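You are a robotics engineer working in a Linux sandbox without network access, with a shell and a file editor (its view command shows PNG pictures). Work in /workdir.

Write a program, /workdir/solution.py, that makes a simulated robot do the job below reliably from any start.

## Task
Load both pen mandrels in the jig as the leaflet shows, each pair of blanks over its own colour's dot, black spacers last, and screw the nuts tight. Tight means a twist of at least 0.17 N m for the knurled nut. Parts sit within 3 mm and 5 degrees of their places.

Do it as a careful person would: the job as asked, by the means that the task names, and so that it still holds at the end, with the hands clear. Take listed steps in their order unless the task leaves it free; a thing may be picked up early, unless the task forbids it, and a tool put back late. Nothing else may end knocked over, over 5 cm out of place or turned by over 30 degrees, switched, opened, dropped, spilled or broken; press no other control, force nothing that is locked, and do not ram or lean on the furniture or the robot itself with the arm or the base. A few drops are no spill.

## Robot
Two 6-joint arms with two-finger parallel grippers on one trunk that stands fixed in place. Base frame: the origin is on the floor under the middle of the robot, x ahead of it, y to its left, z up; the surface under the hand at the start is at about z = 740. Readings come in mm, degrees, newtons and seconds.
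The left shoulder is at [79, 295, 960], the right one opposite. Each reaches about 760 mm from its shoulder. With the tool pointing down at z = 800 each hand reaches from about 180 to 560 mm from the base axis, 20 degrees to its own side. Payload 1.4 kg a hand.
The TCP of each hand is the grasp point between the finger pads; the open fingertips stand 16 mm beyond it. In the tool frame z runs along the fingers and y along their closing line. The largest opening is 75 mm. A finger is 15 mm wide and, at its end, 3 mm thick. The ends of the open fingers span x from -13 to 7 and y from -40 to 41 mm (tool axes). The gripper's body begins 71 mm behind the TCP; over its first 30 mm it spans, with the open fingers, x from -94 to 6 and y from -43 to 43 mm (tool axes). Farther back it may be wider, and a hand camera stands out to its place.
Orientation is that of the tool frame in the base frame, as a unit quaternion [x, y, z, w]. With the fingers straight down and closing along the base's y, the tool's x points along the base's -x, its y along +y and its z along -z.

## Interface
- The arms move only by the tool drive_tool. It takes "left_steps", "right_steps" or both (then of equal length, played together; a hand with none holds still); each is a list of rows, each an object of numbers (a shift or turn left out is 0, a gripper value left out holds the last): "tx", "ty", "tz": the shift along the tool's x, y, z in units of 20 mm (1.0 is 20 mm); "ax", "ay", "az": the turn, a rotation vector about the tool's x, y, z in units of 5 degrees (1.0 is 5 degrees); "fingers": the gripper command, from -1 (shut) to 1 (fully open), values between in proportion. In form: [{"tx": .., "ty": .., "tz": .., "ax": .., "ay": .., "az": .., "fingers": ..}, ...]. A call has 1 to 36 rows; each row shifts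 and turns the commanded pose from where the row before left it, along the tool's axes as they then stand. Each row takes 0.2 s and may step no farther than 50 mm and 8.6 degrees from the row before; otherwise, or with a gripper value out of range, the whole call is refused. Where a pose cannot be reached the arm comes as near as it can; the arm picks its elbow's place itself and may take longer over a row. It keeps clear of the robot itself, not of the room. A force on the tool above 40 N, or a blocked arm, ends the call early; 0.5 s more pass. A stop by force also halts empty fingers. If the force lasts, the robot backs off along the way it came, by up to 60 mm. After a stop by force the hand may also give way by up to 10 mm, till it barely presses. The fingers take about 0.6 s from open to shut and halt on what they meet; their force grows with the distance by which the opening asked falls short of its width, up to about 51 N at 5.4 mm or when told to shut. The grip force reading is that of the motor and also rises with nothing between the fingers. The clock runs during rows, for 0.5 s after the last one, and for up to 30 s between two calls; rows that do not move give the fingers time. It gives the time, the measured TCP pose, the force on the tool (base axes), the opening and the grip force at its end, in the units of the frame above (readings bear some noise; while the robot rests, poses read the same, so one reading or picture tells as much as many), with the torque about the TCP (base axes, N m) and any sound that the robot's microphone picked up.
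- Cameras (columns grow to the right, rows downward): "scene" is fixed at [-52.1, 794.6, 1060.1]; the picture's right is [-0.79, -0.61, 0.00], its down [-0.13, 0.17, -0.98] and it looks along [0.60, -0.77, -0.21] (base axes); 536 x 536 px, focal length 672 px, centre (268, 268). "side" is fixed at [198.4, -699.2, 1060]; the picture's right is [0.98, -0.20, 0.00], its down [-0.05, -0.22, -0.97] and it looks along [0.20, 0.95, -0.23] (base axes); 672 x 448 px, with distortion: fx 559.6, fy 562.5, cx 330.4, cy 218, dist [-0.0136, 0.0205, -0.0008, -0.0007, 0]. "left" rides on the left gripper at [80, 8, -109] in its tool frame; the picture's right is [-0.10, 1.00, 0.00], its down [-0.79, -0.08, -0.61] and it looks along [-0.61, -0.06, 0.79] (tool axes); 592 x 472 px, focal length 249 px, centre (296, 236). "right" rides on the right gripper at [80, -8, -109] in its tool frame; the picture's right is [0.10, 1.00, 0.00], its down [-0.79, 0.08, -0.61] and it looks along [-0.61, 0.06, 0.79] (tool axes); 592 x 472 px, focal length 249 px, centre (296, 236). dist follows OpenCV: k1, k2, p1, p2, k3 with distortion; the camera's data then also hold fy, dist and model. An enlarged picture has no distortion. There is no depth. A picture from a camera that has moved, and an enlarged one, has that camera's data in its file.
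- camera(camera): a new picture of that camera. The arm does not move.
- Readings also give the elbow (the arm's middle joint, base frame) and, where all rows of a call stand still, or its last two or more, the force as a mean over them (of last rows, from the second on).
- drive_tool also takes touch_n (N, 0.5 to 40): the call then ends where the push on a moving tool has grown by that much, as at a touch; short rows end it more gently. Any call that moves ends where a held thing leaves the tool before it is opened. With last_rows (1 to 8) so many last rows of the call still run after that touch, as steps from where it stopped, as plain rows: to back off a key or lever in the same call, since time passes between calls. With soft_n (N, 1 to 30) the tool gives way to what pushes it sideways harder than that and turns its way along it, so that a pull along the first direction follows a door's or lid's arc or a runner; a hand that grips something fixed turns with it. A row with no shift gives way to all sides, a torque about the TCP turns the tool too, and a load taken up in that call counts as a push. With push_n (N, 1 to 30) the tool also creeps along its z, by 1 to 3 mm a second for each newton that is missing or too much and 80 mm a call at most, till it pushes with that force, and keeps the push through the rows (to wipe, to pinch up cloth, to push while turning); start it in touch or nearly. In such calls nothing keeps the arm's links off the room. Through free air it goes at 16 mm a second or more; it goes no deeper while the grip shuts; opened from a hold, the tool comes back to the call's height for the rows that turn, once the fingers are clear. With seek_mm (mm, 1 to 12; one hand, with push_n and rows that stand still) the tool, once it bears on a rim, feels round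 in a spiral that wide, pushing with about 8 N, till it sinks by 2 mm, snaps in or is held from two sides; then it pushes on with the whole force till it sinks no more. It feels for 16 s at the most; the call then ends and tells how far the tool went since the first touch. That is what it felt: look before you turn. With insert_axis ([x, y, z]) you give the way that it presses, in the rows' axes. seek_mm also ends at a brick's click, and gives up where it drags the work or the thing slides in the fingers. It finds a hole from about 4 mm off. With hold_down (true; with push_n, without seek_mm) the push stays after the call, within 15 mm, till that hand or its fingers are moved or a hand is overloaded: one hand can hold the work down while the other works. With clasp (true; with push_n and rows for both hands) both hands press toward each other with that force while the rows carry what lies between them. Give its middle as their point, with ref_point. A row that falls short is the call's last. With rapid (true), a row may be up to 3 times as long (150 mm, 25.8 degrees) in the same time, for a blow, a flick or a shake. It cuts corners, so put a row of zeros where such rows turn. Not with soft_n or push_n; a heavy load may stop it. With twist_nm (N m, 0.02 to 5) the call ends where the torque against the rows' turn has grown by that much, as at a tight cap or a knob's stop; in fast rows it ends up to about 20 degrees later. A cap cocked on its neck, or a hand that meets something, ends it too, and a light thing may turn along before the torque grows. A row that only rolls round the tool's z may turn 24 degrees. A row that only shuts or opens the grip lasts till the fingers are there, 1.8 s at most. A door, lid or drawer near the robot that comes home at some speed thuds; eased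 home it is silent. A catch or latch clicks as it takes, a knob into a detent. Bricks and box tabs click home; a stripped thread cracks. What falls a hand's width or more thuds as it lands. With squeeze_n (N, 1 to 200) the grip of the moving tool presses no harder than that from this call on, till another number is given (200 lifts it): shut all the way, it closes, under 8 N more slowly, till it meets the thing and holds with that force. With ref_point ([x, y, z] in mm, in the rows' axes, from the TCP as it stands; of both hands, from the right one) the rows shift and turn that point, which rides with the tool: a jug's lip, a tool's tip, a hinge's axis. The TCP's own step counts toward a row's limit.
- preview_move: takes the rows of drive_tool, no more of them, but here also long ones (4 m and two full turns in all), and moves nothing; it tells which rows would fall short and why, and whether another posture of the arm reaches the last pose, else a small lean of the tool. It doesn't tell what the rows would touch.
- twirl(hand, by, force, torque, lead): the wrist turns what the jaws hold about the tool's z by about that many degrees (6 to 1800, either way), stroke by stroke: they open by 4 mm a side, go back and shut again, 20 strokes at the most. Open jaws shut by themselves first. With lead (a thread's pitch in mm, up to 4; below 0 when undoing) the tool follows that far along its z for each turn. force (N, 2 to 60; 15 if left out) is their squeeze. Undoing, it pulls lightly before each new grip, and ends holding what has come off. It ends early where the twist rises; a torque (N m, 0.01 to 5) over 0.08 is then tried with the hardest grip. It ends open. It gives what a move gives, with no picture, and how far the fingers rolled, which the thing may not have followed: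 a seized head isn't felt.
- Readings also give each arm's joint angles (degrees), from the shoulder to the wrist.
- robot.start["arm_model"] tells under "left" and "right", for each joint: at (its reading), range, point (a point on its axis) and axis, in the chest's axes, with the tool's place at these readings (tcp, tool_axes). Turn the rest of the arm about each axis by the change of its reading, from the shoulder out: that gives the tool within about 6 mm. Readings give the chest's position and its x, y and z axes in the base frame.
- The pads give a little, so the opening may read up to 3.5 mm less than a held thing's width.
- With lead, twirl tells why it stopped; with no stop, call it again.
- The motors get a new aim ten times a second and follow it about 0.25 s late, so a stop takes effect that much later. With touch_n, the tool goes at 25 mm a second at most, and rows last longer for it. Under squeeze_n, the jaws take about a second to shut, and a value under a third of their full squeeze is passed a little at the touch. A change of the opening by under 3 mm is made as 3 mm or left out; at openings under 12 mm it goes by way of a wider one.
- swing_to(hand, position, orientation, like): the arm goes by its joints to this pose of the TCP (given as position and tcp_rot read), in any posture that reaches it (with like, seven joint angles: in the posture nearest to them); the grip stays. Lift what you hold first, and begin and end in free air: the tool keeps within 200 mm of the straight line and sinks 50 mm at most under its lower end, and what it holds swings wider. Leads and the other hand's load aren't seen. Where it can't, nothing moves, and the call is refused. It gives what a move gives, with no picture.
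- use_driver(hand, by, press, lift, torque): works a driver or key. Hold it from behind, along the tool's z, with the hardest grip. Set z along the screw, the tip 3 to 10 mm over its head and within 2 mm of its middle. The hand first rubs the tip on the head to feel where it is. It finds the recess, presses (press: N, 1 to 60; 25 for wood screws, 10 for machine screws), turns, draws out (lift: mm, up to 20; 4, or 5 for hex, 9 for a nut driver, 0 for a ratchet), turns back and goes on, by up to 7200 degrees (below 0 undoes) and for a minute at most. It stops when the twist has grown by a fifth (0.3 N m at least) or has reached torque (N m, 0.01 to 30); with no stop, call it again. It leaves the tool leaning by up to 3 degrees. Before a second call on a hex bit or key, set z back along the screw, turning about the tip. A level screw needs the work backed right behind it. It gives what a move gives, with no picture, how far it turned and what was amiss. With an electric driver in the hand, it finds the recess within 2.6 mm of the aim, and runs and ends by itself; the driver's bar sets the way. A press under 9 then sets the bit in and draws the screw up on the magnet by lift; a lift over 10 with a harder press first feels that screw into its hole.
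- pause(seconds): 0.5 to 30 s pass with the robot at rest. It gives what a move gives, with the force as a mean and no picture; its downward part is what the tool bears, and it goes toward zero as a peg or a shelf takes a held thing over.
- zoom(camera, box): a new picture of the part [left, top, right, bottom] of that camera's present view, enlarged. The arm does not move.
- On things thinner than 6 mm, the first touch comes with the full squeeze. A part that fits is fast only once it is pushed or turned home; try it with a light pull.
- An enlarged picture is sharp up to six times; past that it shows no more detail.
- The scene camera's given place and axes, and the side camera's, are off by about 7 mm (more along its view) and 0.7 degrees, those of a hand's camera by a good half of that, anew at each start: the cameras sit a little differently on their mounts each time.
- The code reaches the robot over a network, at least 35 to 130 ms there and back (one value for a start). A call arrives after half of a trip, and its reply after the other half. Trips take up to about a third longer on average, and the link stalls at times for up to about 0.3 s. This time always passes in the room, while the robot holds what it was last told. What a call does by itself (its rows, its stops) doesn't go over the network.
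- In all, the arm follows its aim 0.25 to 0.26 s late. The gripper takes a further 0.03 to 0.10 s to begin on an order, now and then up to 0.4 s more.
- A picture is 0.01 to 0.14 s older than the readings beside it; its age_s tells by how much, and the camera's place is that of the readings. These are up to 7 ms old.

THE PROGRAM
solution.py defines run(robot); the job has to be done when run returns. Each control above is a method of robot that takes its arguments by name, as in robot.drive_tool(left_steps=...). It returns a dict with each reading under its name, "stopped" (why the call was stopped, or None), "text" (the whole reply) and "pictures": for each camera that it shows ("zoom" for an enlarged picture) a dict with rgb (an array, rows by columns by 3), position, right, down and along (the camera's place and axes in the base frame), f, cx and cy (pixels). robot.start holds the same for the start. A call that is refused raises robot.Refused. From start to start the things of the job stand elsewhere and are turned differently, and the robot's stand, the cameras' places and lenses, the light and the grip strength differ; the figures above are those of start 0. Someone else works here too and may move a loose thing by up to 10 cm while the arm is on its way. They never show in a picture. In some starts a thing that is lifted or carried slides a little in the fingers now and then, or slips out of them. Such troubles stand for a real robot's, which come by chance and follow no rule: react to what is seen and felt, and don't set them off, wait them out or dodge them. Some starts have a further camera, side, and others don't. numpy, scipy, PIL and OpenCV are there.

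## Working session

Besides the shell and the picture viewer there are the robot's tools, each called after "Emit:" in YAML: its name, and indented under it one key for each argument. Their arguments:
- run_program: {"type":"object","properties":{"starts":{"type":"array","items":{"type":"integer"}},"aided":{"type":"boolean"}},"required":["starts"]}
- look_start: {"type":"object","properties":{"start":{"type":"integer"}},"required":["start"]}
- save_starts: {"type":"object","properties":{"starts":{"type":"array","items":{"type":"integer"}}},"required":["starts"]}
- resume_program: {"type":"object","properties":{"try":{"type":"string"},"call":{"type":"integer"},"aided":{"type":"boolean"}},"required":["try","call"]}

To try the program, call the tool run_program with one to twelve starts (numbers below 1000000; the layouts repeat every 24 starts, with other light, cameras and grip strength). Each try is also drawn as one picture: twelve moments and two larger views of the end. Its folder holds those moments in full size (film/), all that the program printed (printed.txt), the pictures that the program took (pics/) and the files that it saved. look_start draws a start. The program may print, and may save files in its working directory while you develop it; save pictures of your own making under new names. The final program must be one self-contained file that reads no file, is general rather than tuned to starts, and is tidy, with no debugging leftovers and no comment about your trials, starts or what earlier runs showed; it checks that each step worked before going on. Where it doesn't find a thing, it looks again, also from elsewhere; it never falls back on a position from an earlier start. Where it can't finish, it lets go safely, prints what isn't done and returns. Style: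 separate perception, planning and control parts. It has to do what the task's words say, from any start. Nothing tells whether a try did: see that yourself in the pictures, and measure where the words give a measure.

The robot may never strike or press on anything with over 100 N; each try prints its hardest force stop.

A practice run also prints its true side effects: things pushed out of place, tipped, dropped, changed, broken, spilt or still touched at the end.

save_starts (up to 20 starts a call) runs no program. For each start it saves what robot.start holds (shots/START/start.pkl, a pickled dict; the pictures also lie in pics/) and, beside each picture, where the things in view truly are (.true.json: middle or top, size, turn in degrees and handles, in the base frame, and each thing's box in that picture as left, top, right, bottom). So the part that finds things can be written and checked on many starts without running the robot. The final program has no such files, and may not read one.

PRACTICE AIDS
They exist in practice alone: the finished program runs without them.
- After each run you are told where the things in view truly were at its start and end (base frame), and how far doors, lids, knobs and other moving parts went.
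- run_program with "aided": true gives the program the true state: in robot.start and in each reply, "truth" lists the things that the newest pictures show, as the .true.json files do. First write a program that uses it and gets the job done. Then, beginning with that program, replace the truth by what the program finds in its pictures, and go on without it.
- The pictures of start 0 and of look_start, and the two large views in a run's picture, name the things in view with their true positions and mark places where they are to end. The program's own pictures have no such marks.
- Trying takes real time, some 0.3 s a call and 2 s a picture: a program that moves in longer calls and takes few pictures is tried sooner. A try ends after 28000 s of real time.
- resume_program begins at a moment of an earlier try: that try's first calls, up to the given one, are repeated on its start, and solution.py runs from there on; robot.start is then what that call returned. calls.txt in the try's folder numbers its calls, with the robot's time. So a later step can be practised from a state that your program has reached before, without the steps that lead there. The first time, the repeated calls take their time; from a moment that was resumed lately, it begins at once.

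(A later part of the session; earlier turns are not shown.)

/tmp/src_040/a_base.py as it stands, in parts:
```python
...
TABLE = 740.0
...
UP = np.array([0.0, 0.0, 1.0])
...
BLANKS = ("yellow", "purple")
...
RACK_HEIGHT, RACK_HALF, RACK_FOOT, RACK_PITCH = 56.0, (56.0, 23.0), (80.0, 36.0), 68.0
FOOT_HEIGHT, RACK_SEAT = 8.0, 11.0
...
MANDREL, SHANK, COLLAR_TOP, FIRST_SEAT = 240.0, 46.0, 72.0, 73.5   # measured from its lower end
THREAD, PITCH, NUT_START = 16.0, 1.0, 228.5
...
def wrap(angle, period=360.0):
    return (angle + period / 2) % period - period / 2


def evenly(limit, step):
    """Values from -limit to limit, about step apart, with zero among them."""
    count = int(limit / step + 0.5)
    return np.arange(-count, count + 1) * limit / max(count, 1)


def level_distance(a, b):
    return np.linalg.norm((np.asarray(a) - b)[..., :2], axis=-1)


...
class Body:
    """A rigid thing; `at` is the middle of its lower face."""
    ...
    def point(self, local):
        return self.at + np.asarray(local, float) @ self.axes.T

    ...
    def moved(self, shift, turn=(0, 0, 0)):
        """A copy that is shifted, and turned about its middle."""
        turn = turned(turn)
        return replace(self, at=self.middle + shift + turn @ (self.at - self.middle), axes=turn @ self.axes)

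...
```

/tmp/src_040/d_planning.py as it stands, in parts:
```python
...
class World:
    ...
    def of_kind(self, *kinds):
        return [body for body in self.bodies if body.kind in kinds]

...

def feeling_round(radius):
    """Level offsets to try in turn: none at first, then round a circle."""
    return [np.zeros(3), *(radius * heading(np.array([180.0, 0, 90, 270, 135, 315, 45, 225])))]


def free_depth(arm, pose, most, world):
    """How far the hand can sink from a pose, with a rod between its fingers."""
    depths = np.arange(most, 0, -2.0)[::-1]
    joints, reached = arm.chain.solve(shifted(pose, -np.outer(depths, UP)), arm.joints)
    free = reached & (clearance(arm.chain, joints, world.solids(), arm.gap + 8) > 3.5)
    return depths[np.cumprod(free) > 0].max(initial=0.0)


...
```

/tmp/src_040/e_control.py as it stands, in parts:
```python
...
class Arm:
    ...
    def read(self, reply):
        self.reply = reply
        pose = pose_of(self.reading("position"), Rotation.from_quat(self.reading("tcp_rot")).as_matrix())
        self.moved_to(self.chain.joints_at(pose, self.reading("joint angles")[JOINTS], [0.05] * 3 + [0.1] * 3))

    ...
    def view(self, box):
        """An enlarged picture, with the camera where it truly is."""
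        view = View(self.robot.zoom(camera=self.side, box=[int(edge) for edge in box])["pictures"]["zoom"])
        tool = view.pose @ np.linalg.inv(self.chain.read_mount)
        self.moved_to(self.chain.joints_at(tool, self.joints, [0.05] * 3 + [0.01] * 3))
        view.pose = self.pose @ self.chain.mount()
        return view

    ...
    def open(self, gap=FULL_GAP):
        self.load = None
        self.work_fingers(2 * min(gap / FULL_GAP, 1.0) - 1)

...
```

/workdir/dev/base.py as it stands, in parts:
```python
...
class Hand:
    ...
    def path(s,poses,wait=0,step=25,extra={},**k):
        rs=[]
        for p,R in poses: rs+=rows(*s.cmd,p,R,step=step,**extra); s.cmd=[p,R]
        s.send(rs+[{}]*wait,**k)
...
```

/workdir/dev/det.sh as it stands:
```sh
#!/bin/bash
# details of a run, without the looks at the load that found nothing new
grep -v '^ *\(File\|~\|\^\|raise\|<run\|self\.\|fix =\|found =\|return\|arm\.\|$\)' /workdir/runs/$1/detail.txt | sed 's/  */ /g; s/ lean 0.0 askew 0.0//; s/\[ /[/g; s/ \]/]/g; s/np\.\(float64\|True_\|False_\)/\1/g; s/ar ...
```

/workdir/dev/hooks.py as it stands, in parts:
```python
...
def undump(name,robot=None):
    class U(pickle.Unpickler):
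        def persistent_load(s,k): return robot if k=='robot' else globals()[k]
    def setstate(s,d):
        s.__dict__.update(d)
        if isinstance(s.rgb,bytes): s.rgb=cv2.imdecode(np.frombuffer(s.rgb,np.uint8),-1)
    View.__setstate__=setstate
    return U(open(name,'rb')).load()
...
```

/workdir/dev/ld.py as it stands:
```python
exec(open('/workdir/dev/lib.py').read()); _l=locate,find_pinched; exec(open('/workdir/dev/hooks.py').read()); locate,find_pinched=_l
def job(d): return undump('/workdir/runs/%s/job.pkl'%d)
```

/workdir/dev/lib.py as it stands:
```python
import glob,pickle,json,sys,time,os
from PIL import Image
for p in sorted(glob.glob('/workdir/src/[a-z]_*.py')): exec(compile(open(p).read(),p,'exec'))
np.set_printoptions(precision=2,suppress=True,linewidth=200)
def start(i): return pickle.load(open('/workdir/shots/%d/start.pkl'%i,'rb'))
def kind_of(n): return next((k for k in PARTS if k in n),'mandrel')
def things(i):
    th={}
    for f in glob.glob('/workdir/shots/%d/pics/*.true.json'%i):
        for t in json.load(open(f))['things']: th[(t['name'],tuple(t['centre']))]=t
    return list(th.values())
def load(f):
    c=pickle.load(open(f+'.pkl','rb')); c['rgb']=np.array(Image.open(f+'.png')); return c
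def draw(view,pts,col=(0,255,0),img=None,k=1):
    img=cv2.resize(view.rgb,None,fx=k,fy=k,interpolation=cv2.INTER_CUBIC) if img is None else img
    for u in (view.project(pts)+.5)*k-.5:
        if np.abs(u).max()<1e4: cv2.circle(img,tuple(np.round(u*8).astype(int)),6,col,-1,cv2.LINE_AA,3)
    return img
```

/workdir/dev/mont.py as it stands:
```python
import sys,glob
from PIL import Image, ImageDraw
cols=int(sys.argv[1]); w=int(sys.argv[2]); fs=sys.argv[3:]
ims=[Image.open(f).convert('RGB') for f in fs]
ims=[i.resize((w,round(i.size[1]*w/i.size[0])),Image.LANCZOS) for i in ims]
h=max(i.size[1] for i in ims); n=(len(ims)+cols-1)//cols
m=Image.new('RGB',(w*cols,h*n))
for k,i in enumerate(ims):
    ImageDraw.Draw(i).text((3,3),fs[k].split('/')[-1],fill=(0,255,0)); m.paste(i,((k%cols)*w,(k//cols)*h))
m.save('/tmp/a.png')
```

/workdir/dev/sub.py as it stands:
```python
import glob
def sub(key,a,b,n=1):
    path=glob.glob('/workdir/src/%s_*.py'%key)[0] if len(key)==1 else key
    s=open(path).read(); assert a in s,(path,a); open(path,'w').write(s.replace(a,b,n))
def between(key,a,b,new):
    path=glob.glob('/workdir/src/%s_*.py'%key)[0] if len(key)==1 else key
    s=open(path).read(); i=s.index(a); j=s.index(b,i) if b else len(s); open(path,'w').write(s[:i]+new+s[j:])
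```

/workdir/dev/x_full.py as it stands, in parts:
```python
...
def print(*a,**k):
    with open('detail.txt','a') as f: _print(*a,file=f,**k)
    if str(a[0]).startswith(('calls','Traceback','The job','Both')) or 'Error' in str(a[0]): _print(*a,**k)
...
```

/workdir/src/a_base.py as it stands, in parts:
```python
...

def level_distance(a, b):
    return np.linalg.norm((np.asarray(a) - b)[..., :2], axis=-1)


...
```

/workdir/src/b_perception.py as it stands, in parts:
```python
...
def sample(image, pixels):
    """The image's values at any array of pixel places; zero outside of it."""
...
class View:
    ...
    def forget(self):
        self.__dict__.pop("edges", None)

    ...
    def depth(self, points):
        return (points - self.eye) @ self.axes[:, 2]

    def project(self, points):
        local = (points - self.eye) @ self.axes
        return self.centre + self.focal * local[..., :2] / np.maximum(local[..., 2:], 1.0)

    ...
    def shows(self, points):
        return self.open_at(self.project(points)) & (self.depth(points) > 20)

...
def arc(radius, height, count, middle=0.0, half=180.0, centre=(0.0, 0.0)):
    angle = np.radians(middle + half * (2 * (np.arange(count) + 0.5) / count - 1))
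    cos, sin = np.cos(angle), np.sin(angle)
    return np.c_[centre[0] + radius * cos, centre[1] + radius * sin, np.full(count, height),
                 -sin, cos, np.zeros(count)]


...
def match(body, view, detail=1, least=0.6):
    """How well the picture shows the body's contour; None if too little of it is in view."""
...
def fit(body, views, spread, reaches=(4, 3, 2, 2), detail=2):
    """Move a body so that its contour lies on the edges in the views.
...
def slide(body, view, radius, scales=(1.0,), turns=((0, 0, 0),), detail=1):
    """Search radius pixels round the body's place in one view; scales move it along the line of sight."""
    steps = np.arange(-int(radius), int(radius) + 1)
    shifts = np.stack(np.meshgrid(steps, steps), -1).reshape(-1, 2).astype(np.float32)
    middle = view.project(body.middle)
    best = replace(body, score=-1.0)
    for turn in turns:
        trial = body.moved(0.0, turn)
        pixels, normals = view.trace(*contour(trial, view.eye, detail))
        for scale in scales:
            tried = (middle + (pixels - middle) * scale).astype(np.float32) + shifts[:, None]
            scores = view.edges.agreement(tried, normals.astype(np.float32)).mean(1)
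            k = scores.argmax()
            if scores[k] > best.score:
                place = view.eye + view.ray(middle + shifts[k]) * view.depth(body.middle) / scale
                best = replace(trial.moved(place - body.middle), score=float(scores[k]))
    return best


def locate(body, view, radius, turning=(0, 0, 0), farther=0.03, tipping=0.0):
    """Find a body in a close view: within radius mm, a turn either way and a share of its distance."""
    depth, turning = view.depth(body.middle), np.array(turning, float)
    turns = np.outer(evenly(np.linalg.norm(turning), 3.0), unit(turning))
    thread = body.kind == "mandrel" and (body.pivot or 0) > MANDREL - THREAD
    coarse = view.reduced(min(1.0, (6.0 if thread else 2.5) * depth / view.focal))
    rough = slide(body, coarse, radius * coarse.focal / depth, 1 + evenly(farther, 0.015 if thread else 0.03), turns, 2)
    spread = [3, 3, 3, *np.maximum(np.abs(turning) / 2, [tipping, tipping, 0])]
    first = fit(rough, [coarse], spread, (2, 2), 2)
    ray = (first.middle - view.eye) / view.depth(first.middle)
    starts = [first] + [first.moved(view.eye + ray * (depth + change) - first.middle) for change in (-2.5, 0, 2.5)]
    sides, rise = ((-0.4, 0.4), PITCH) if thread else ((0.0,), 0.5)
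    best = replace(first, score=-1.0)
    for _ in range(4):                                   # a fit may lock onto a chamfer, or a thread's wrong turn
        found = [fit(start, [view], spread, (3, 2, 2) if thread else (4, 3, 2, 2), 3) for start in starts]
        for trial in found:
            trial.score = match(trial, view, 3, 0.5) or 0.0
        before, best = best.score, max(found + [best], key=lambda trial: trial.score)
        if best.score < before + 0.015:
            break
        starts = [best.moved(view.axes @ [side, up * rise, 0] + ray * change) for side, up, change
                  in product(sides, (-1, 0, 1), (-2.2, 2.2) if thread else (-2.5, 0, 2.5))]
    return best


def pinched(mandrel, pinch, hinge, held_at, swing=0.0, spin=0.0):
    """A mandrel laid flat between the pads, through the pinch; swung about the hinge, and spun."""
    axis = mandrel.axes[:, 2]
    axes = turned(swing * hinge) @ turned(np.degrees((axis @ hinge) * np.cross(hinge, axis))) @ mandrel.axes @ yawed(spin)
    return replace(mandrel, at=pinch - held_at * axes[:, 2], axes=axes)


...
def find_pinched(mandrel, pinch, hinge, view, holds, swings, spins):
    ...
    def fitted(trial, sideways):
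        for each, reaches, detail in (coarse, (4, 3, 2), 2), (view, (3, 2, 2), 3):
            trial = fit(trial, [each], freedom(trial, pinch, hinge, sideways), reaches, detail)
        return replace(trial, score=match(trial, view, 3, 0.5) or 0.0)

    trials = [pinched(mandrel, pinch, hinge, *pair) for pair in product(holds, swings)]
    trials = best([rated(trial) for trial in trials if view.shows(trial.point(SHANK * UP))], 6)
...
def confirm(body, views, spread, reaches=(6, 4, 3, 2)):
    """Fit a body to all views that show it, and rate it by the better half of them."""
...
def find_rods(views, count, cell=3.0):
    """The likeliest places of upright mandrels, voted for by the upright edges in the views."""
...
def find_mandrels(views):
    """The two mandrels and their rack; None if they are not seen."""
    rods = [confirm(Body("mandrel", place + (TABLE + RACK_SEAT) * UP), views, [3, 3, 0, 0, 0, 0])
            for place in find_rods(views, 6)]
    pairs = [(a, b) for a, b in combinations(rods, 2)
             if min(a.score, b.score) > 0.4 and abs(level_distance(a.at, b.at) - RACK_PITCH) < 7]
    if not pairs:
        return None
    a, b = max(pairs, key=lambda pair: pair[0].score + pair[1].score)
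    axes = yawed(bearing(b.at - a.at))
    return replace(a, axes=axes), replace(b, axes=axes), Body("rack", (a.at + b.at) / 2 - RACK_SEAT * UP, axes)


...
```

View /tmp/a.png

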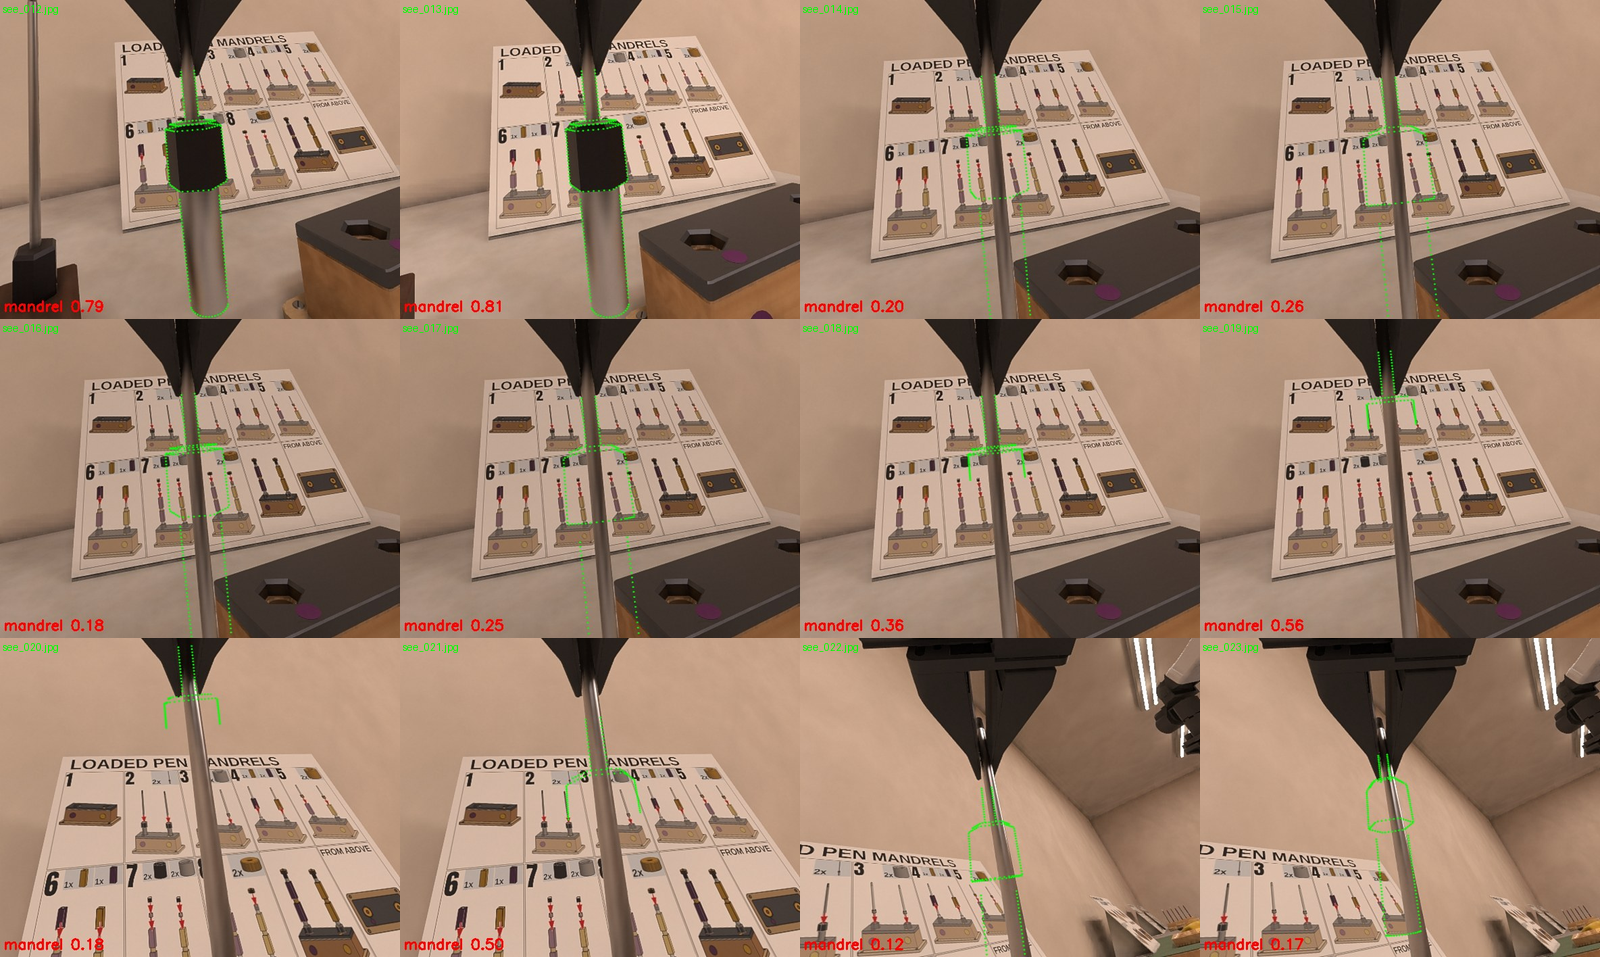

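```bash
cd /workdir; python3 dev/mont.py 4 400 runs/040_start10/see_03[01].jpg runs/040_start14/see_05[1-4].jpg runs/040_start21/see_00[13].jpg; dev/det.sh 040_start18 | tail -42 | head -32; dev/det.sh 040_start14 | grep -A22 'steel \[433' | tail -24
```

```text
 load [-0.2 -0. 2.4] [0.2 -0. 0.] 0.71
 engage -0.4 [0.82 -2.46 0.2] [-1.9 -1.1 -0. 0.6 -0.3 0.6]
 engage -1.5 [-0.96 -0.15 0.34] [-0.5 -0.4 1.9 0.1 -0.2 0.5 -0.3]
 engage -0.4 [0.58 -0.7 0.89] [-0.5 0.1]
 engage -3.0 [-3.54 -0.13 -3.88] [-1.6 -0.7 0.3 0.5 2. -0.2 -0.]
 load [0.1 -0. -2.7] [-0. -0.2 -0.1] 0.69
 engage 1.5 [1.48 0.28 -2.55] [1.3 -1.1 -0.9 0.7 0.1]
Trying again: the yellow does not go onto the rod.
 load [0.1 0. 2.7] [-0. 0.2 0.1] 0.69
 engage -0.4 [0.67 -1.33 -0.03] [-1.2 -0.6 0.3 1.6 -0.2]
 load [-1. 0.9 -2.4] [-0. 0.8 0.] 0.68
 engage -1.5 [-2.12 -0.38 -2.23] [0. -0.9 0.8 0.1]
 load [0.1 0.1 2.5] [0. 0.1 0.1] 0.73
 engage -0.4 [0.41 -1.04 -0.1] [-1.9 -0.4 1.3 0.4]
 engage -3.0 [-2.12 -0.06 -0.13] [-1.3 1.1 0.1]
 load [-0.3 0.9 -2.4] [-0. 0.5 0.1] 0.72
 engage 1.5 [2.74 0.49 -2.34] [-0.9 1.6 0.7 1.8 -0.2 0.1 -0.4]
Trying again: the yellow does not go onto the rod.
 engage -0.4 [-0.2 -0.44 -2.86] [-1.7 0.2 0.5]
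 engage -1.5 [-1.36 -0.55 -2.1] [-0.7 -0.5 0.2 0.5]
 load [-0.3 0. 2.] [0. 0.6 0.1] 0.75
 engage -0.4 [0.83 -0.48 -0.28] [-0.7 -0.8 0.1 0.5 0.3 0.3]
 engage -3.0 [-1.5 -1.83 -1.35] [-0.8 -0.4 1.1 -0.2 0.9 0.]
 engage 1.5 [3.62 -0.12 -0.86] [-1.4 -0.9 1.5 0.3]
Trying again: the yellow does not go onto the rod.
 engage -0.4 [-0.17 0.52 -1.89] [-0.9 -0.5 0.1 0.6 0.5 -0.]
 engage -1.5 [-0.34 0.56 -1.55] [-0.3 -0.9 -0. 1. -0.7 0.3 0.4]
 engage -0.4 [2.91 -1.6 -0.83] [-0.2 0.1]
 engage -3.0 [-2.17 0.58 -1.24] [1.7 0.3 -0.5 0.7 -0.6]
 engage 1.5 [1.67 -0.47 -1.99] [-1.2 -1.2 0.8 0.1]
 !1 deliver thread_part engage call 740 see 196 gap [18.5, 27.0]
Setback: the yellow does not go onto the rod.
 > steel [433. -104.] l tilt 45 az 310.0 330.0 cost 5.2 purple call 255 see 94 t 447
 pick [-0.68 -0.84 0.35]
 engage -0.4 [1.52 -0.34 -0.92] [-0.5 -0.4 -0.1 0.2 -0.1 0. 0.1 0.1 0.]
 engage -1.5 [1.48 0.09 -1.62] [-0.5 0.4 0.4 -0.4 0.1 0.2 -0. -0.1 0.7]
 engage -0.4 [0.28 0.03 -7.53] [-0.3 0.5 0.1 -0.1]
 apart 0.5
 lowered 112 of 166 [-1.2 -0.5 -1.]
 seated 0.62 [-0.07 -0.76 0.73] yaw 20
 > steel [462. -172.] r tilt 45 az 20.0 30.0 cost 5.3 yellow call 401 see 126 t 627
 pick [0.23 0.3 0.44]
 engage -0.4 [-1.36 -0.16 -7.76] [-0.2 -0.5 0. 0.1 -0. 0.3]
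 apart 0.4
 lowered 110 of 166 [0.3 0.5 -1.]
 seated 0.62 [0.45 0.58 0.71] yaw 10
 > purple [374. 93.] l tilt 48 az 270.0 0.0 cost 5.5 purple call 453 see 139 t 705
 pick [0.41 0. 0.27]
 engage -0.4 [-0.03 0.18 -7.73] [2.8 0.1 -0.4 -0.2 0.1 -0.5]
 apart 0.4
 lowered 131 of 155 [-0.7 -0.9 -0.4]
 seated 0.83 [1.12 0.52 0.39] yaw 0
 > yellow [424. 166.] r tilt 57 az 0.0 0.0 cost 9.1 yellow call 510 see 153 t 792
 pick [2.22 -0.85 0.55]
 engage -0.4 [-0.48 1.39 -11.63] [-0.4 1. 0.1 -0.3]
```

View /tmp/a.png

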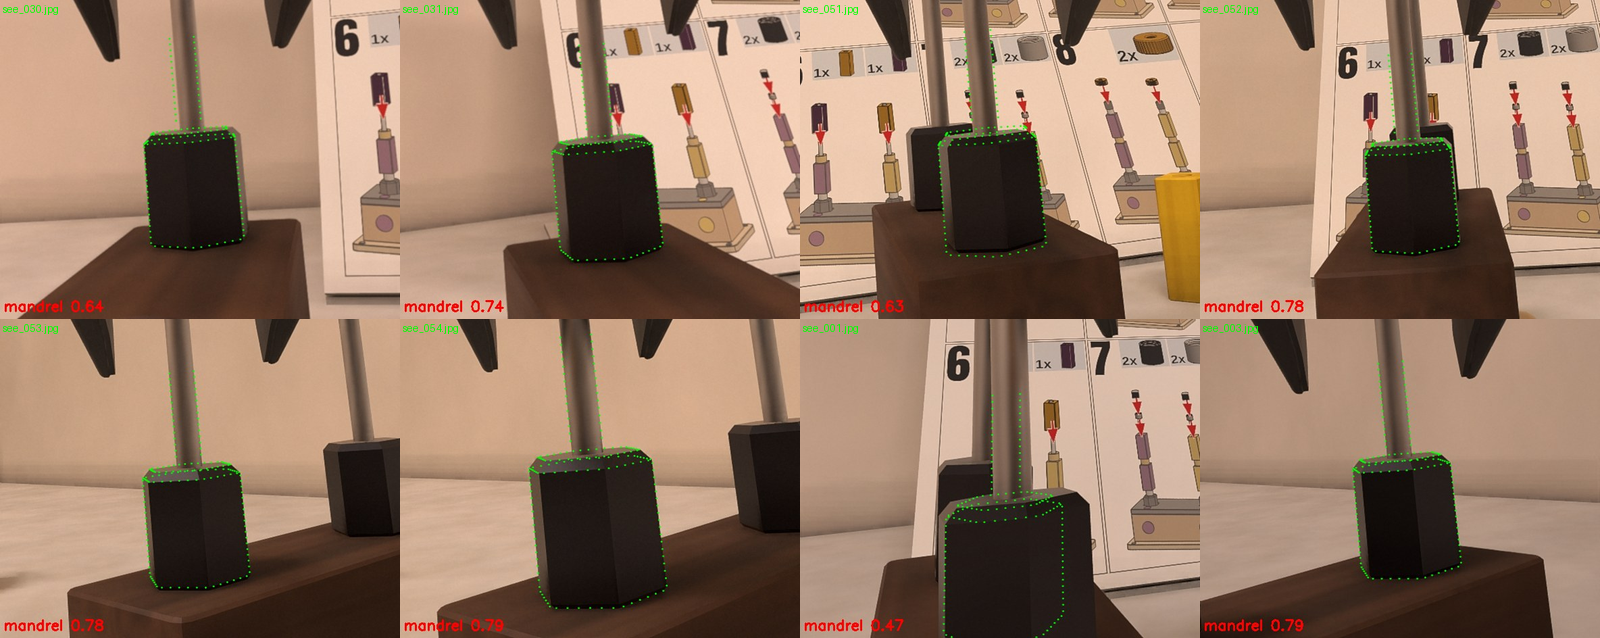

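```bash
cd /workdir; dev/det.sh 040_start18 | grep -A10 'yellow \[541. 121' ; cd runs/040_start18; python3 ../../dev/mont.py 4 400 see_07[6-9].jpg see_08[0-7].jpg
```

```text
 > yellow [541. 121.] l tilt 48 az 180.0 0.0 cost 9.1 yellow call 291 see 75 t 506
 pick [1.44 -0.63 4.76]
 load [-0.2 -0. 2.4] [0.2 -0. 0.] 0.71
 engage -0.4 [0.82 -2.46 0.2] [-1.9 -1.1 -0. 0.6 -0.3 0.6]
 engage -1.5 [-0.96 -0.15 0.34] [-0.5 -0.4 1.9 0.1 -0.2 0.5 -0.3]
 engage -0.4 [0.58 -0.7 0.89] [-0.5 0.1]
 engage -3.0 [-3.54 -0.13 -3.88] [-1.6 -0.7 0.3 0.5 2. -0.2 -0.]
 load [0.1 -0. -2.7] [-0. -0.2 -0.1] 0.69
 engage 1.5 [1.48 0.28 -2.55] [1.3 -1.1 -0.9 0.7 0.1]
Trying again: the yellow does not go onto the rod.
 load [0.1 0. 2.7] [-0. 0.2 0.1] 0.69
```

View /tmp/a.png

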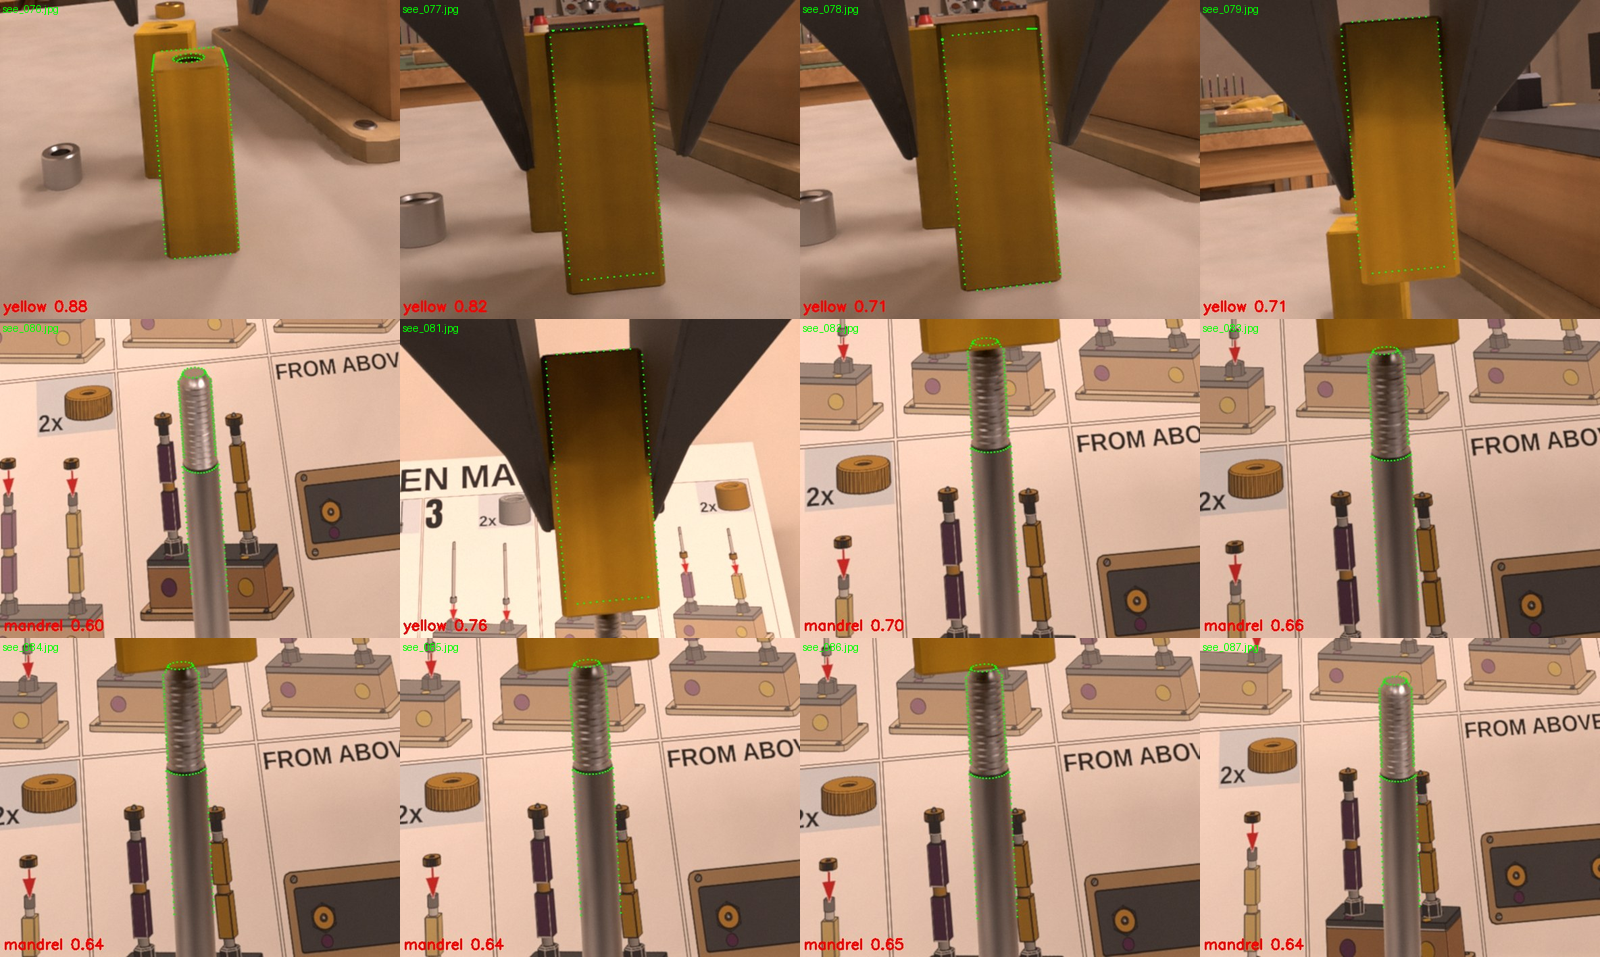

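```bash
cd /workdir; python3 - <<'E'
import sys; sys.path.insert(0,'/workdir/dev')
from sub import *
between('b','    rough = slide(body, coarse, radius * coarse.focal / depth','    sides, rise = ((-0.4, 0.4), PITCH)','''    scales = 1 + evenly(max(farther, 0.06 * (body.kind in BLANKS)), 0.015 if thread else 0.03)
    spread = [3, 3, 3, *np.maximum(np.minimum(np.abs(turning) / 2, 8), [tipping, tipping, 0])]
    firsts = [fit(slide(body, coarse, radius * coarse.focal / depth, scales, some, 2), [coarse], spread, (2, 2), 2)
              for some in np.array_split(turns, len(turns) // 8 * 2 + 1)]
    ray = (firsts[0].middle - view.eye) / view.depth(firsts[0].middle)
    starts = firsts + [first.moved((first.middle - view.eye) * ((depth + change) / view.depth(first.middle) - 1))
                       for first, change in product(firsts, (-2.5, 0, 2.5))]
''')
sub('b','    best = replace(first, score=-1.0)\n','    best = replace(body, score=-1.0)\n')
E
cat > dev/ev_re.py <<'E'
import sys
exec(open('/workdir/dev/ld.py').read())
test=eval('lambda body,a:'+sys.argv[1]); n=0; D=[]
for d in sys.argv[2:]:
    try: S=undump('/workdir/runs/%s/sees.pkl'%d)
    except Exception as e: continue
    for _,k,body,f,v,a,kw in S:
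        if kw.get('pinched') or not test(body,a): continue
        g=locate(body,v,*a,**kw); n+=1; dd=v.depth(g.middle)-v.depth(f.middle); D.append((g.score-f.score,dd))
        if abs(g.score-f.score)>.04 or abs(dd)>1.5 or abs(wrap(g.yaw-f.yaw))>6: print(d[1:3],d[9:],k,body.kind,a[0],'%.2f>%.2f'%(f.score,g.score),'dd %.1f'%dd,'prior %.1f'%(v.depth(g.middle)-v.depth(body.middle)),'yaw %.0f>%.0f'%(wrap(f.yaw-body.yaw),wrap(g.yaw-body.yaw)))
        v.forget()
print(n,np.mean(D,0),np.std(D,0))
E
(python3 dev/ev_re.py 'body.kind in BLANKS' $(ls runs | grep -E '^040') > /tmp/o1 &  python3 dev/ev_re.py 'body.kind=="mandrel" and len(a)>1 and np.linalg.norm(a[1])>20' $(ls runs | grep -E '^040') > /tmp/o2; wait); grep -v '^40 18' /tmp/o1; grep '^40 18' /tmp/o1 | head -8; cat /tmp/o2
```

```text
40 1 6 purple 6 0.92>0.94 dd 3.3 prior 4.3 yaw -0>-0
40 16 123 yellow 7 0.80>0.80 dd -2.4 prior 0.2 yaw 4>3
168 [ 0.01 -0.46] [0.04 1.7 ]
40 18 78 yellow 5 0.71>0.86 dd -6.8 prior -5.7 yaw 0>0
40 18 79 yellow 6 0.71>0.84 dd -6.1 prior -6.9 yaw -0>-0
40 18 81 yellow 6 0.76>0.86 dd -5.4 prior -5.7 yaw -0>-0
40 18 88 yellow 6 0.70>0.88 dd -6.1 prior -6.7 yaw 0>-0
40 18 96 yellow 6 0.71>0.86 dd -5.5 prior -7.0 yaw 0>0
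40 18 99 yellow 6 0.74>0.85 dd -6.0 prior -7.0 yaw -0>-0
40 18 107 yellow 6 0.69>0.86 dd -6.5 prior -6.9 yaw -0>-0
40 18 113 yellow 6 0.69>0.91 dd -6.6 prior -8.0 yaw 0>0
40 1 43 mandrel 12 0.23>0.29 dd 8.6 prior 10.2 yaw 21>7
40 10 30 mandrel 12 0.64>0.72 dd -3.5 prior 0.9 yaw 16>8
40 14 51 mandrel 12 0.63>0.68 dd 9.5 prior -0.1 yaw -12>-1
40 14 52 mandrel 12 0.78>0.78 dd -5.3 prior 8.9 yaw 16>14
40 18 24 mandrel 14 0.82>0.98 dd 10.2 prior 0.3 yaw 18>3
40 18 25 mandrel 12 0.69>0.79 dd -3.7 prior -4.7 yaw 4>-0
40 19 53 mandrel 14 0.80>0.94 dd 0.5 prior 4.1 yaw 23>-3
40 20 27 mandrel 14 0.65>0.73 dd 14.8 prior 4.9 yaw -10>6
40 21 1 mandrel 12 0.47>0.40 dd 10.8 prior -6.5 yaw 18>-38
40 21 29 mandrel 12 0.18>0.18 dd -1.3 prior -3.8 yaw 21>12
40 22 23 mandrel 14 0.58>0.74 dd 16.7 prior 5.3 yaw -13>6
40 22 51 mandrel 14 0.81>0.81 dd 3.1 prior 2.5 yaw 1>-2
40 9 30 mandrel 14 0.90>0.90 dd -2.5 prior 0.9 yaw 1>5
40 9 65 mandrel 14 0.80>0.91 dd 8.2 prior 1.2 yaw 11>0
54 [0.02 1.22] [0.04 4.18]
```

```bash
cd /workdir; python3 - <<'E'
import sys; sys.path.insert(0,'/workdir/dev')
from sub import *
sub('b','def pinched(','''def looks_black(mandrel, view):
    """Whether the view is dark where a mandrel's hexagon would be."""
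    pixels = view.project(mandrel.point(np.vstack([arc(7.5, z, 8)[:, :3] for z in (60, 64, 68)])))
    own = np.median(sample(view.rgb, pixels).mean(-1))
    return own < 0.42 * np.percentile(view.rgb[::6, ::6].mean(-1), 90)


def pinched(''')
sub('b','''        return replace(trial, score=match(trial, view, 3, 0.5) or 0.0)

    trials = [pinched''','''        return replace(trial, score=(match(trial, view, 3, 0.5) or 0.0) * looks_black(trial, view))

    trials = [pinched''')
E
cat dev/x_survey.py; cat > dev/ev_rods.py <<'E'
import sys
exec(open('/workdir/dev/ld.py').read())
def ratio(m,view):
    pixels = view.project(m.point(np.vstack([arc(7.5, z, 8)[:, :3] for z in (60, 64, 68)])))
    return np.median(sample(view.rgb, pixels).mean(-1))/np.percentile(view.rgb[::6, ::6].mean(-1), 90)
for d in sys.argv[1:]:
    J=job(d); views=[s.view for s in J.survey.shots]
    if len(views)<18 or glob.glob('/workdir/runs/%s/review*'%d): continue
    rack=J.world.of_kind('rack')[0]; out=[]
    for p in find_rods(views,6):
        m=confirm(Body("mandrel", p + (TABLE + RACK_SEAT) * UP), views, [3, 3, 0, 0, 0, 0])
        r=np.array([ratio(m,v) for v in views if v.shows(m.point([0,0,64]))])
        out.append('%s%.2f/%.2f(%d,%.2f)'%('*' if level_distance(m.at,rack.at)<40 else '',m.score,(r<.42).mean() if len(r) else -1,len(r),np.median(r) if len(r) else -1))
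    print(d[1:3],d[9:],' '.join(out))
E
python3 dev/ev_rods.py $(ls runs | grep -E '^040') > /tmp/o1 & python3 dev/ev_rods.py $(ls runs | grep -E '^036') > /tmp/o2; wait; cat /tmp/o1 /tmp/o2
python3 - <<'E'
exec(open('/workdir/dev/ld.py').read())
T=[];F=[]
for d in sorted(glob.glob('/workdir/runs/040_*')):
    for _,k,body,f,v,a,kw in undump(d+'/sees.pkl'):
        if kw.get('pinched'):
            pixels = v.project(f.point(np.vstack([arc(7.5, z, 8)[:, :3] for z in (60, 64, 68)])))
            r=np.median(sample(v.rgb, pixels).mean(-1))/np.percentile(v.rgb[::6, ::6].mean(-1), 90)
            (T if f.score>.6 else F).append((round(r,2),round(f.score,2),d[-2:],k))
print(sorted(T)[-5:]); print(sorted(F))
E
```

```text
def run(robot):
    robot=Counter(robot); world=World(); arms=[Arm(robot,s,world) for s in ('left','right')]; S=Survey(arms,world); t=time.process_time()
    try: S.run()
    except Exception: traceback.print_exc()
    dump(S,'survey.pkl'); print('shots',len(S.shots),'bodies',len(world.bodies),'calls',robot.n,'t',robot.t,'cpu %.0f'%(time.process_time()-t))
    arm=arms[0]; rng=np.random.default_rng(0); log=[]
    for arm in arms:
        S.take_turn(arm); s=np.sign(arm.chain.points[0,1])
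        for r,z,tilt in ((330,1050,30),(450,1040,45),(560,1040,52)):
            T=pose_of(arm.chain.points[0]*[1,1,0]+heading(-s*25)*r+z*UP,tool_axes(-s*25,tilt)); arm.travel(arm.reach(T)); out=[arm.miss(T)[:3].round(1)]
            for k in range(5):
                G=shifted(T,rng.normal(size=3)*12); arm.straight(G); m=arm.miss(G); n=robot.n; ok=arm.settle(G,.5,1.5); out.append('%.1f/%.1f:%d%s'%(np.hypot(*m[:2]),m[2],robot.n-n,'' if ok else '!'))
            print(arm.side[0],r,*out)
        print(arm.stiction.ravel().round(1))
40 10 *0.45/1.00(8,0.20) *0.96/1.00(9,0.18) 0.59/0.00(2,0.68) 0.57/0.00(2,0.67) 0.54/0.00(2,0.66) 0.57/0.00(2,0.66)
40 15 *0.95/1.00(14,0.18) *0.42/1.00(13,0.19) 0.39/0.25(4,0.53) 0.40/0.33(3,0.43) 0.55/0.33(3,0.43) 0.45/1.00(2,0.38)
40 16 *0.98/1.00(12,0.16) *0.92/1.00(13,0.19) 0.59/0.00(7,0.83) 0.32/0.00(2,0.48) 0.28/0.08(12,1.09) 0.35/0.00(10,1.10)
40 18 *0.91/1.00(9,0.18) *0.92/1.00(8,0.17) 0.68/0.00(8,0.81) 0.44/0.11(9,1.08) 0.66/0.00(3,0.82) 0.66/0.00(3,0.82)
40 19 *0.64/1.00(12,0.16) *0.89/1.00(11,0.17) 0.36/0.33(6,0.47) 0.39/0.33(6,0.48) 0.35/0.17(6,0.54) 0.35/0.50(6,0.43)
40 20 *0.59/1.00(8,0.18) *0.61/0.90(10,0.20) 0.40/0.40(5,0.51) 0.21/0.00(10,1.08) 0.38/0.29(7,1.04) 0.51/0.00(3,0.50)
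40 22 *0.95/0.88(8,0.19) *0.91/1.00(9,0.18) 0.70/0.00(7,0.82) 0.57/0.00(2,0.79) 0.28/0.00(9,1.03) 0.31/0.00(9,1.03)
40 7 *0.61/1.00(8,0.17) *0.72/1.00(10,0.17) 0.28/0.12(8,1.07) 0.28/0.10(10,1.10) 0.33/0.00(10,0.92) 0.23/0.12(8,1.02)
40 9 *0.87/1.00(14,0.16) *0.69/1.00(14,0.16) 0.37/0.18(11,0.51) 0.21/0.08(12,1.11) *0.42/0.50(14,0.36) 0.74/0.00(2,0.87)
36 10 *0.93/1.00(11,0.18) *0.94/1.00(10,0.18) 0.54/0.00(3,0.56) 0.59/0.00(3,0.49) 0.53/0.00(3,0.61) 0.43/0.20(10,0.92)
36 12 *0.84/1.00(9,0.18) *0.94/1.00(7,0.17) 0.39/0.09(11,1.04) 0.23/0.60(5,0.40) 0.63/0.50(4,0.42) 0.38/0.00(7,1.04)
36 13 *0.83/1.00(11,0.16) *0.85/1.00(11,0.17) 0.56/0.25(4,0.68) 0.32/0.00(9,1.19) 0.25/0.11(9,1.06) 0.31/0.20(5,0.65)
36 15 *0.94/1.00(10,0.18) *0.94/1.00(10,0.18) 0.30/0.00(10,1.03) 0.39/0.00(7,0.91) 0.25/0.00(11,1.00) 0.36/0.00(10,1.10)
36 16 *0.98/1.00(12,0.15) *0.94/1.00(12,0.16) 0.82/0.00(9,0.91) 0.77/0.20(10,0.79) 0.38/0.00(10,1.13) 0.26/0.10(10,1.03)
36 8 *0.93/1.00(14,0.17) *0.57/1.00(13,0.18) 0.25/0.08(13,1.10) 0.35/1.00(3,0.38) 0.49/0.00(12,1.15) 0.33/0.07(15,1.10)
36 9 *0.93/1.00(8,0.17) *0.85/1.00(8,0.16) 0.61/0.50(2,0.44) 0.50/0.50(2,0.44) 0.57/0.50(2,0.45) 0.58/0.50(2,0.45)
[(np.float64(0.19), 0.8, '18', 19), (np.float64(0.19), 0.82, '21', 18), (np.float64(0.19), 0.82, '21', 23), (np.float64(0.2), 0.77, '21', 25), (np.float64(0.2), 0.81, '18', 18)]
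[(np.float64(0.83), 0.18, 't1', 20), (np.float64(0.87), 0.12, 't1', 22), (np.float64(0.9), 0.17, 't1', 23), (np.float64(0.92), 0.22, '20', 30), (np.float64(0.99), 0.18, 't1', 16), (np.float64(0.99), 0.2, 't1', 14), (np.float64(0.99), 0.25, 't1', 17), (np.float64(0.99), 0.26, 't1', 15), (np.float64(0.99), 0.5, 't1', 21), (np.float64(0.99), 0.56, 't1', 19), (np.float64(1.0), 0.36, 't1', 18)]
```

```bash
cd /workdir; python3 - <<'E'
import sys; sys.path.insert(0,'/workdir/dev')
from sub import *
sub('b','own < 0.42 *','own < 0.32 *')
between('b','    rods = [confirm(Body("mandrel"','    if not pairs:','''    rods = []
    for place in find_rods(views, 8):
        rod = Body("mandrel", place + (TABLE + RACK_SEAT) * UP)
        black = [looks_black(rod, view) for view in views if view.shows(rod.point(COLLAR_TOP * UP))]
        if sum(black) > max(1, len(black) / 2):
            rods.append(max((confirm(rod.moved(offset), views, [3, 3, 0, 0, 0, 0]) for offset in feeling_round(4)),
                            key=lambda body: body.score))
    pairs = [(a, b) for a, b in combinations(rods, 2)
             if min(a.score, b.score) > 0.4 and abs(level_distance(a.at, b.at) - RACK_PITCH) < 7]
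''')
s=open('/workdir/src/d_planning.py').read(); i=s.index('def feeling_round'); j=s.index('def free_depth'); blk=s[i:j]
open('/workdir/src/d_planning.py','w').write(s[:i]+s[j:])
sub('a','def level_distance(',blk+'def level_distance(')
E
cat > dev/ev_rods.py <<'E'
import sys
exec(open('/workdir/dev/ld.py').read())
for d in sys.argv[1:]:
    J=job(d); views=[s.view for s in J.survey.shots]
    if len(views)<18 or glob.glob('/workdir/runs/%s/review*'%d): continue
    rack=J.world.of_kind('rack')[0]; t=time.time(); r=find_mandrels(views)
    print(d,r and '%.2f %.2f pitch %.1f yaw %.1f (was %.1f) moved %s t %.0f'%(r[0].score,r[1].score,level_distance(r[0].at,r[1].at),wrap(r[2].yaw,180),wrap(rack.yaw,180),(r[2].at-rack.at)[:2].round(1),time.time()-t))
E
python3 dev/ev_rods.py $(ls runs | grep -E '^040') > /tmp/o1 & python3 dev/ev_rods.py $(ls runs | grep -E '^03[56]') > /tmp/o2; wait; cat /tmp/o1 /tmp/o2
```

```text
040_start10 0.97 0.96 pitch 64.0 yaw -1.3 (was -5.4) moved [-1.1 -2.1] t 2
040_start15 0.95 0.84 pitch 68.9 yaw -0.1 (was -3.5) moved [-0.2 -2. ] t 2
040_start16 0.98 0.97 pitch 67.5 yaw 1.1 (was -2.1) moved [-2.  -1.8] t 2
040_start18 0.96 0.92 pitch 67.4 yaw 0.8 (was 2.0) moved [-1.7 -0.7] t 2
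040_start19 0.95 0.90 pitch 67.6 yaw 0.8 (was 1.3) moved [-1.4  0.2] t 2
040_start20 0.92 0.92 pitch 67.9 yaw -0.4 (was -0.8) moved [-4.2 -4.6] t 1
040_start22 0.95 0.91 pitch 68.8 yaw 2.3 (was 1.9) moved [-0.2 -0.2] t 1
040_start7 0.83 0.81 pitch 68.6 yaw 1.3 (was -0.3) moved [ 0.4 -1.2] t 1
040_start9 0.88 0.82 pitch 67.5 yaw 1.6 (was -1.1) moved [-0.4 -1.5] t 2
035_start2 0.90 0.95 pitch 63.8 yaw -4.2 (was 1.6) moved [-0.4 -0.6] t 1
035_start5 0.80 0.79 pitch 67.3 yaw -0.8 (was 2.4) moved [-0.4 -2.1] t 1
036_start10 0.93 0.94 pitch 67.5 yaw 0.9 (was 0.5) moved [-0.4 -0.2] t 1
036_start12 0.90 0.94 pitch 67.1 yaw 0.4 (was -1.2) moved [-0.8 -1.1] t 1
036_start13 0.84 0.89 pitch 68.1 yaw -0.0 (was 1.3) moved [-0.2 -1.3] t 2
036_start15 0.96 0.94 pitch 68.6 yaw 0.0 (was -3.4) moved [-1.6  2.4] t 2
036_start16 0.98 0.94 pitch 70.7 yaw 6.0 (was 1.2) moved [1.3 3. ] t 1
036_start8 0.93 0.96 pitch 68.0 yaw 0.7 (was -0.3) moved [-1.4  0.1] t 2
036_start9 0.93 0.85 pitch 67.2 yaw 0.9 (was 0.9) moved [-0.1 -0. ] t 1
```

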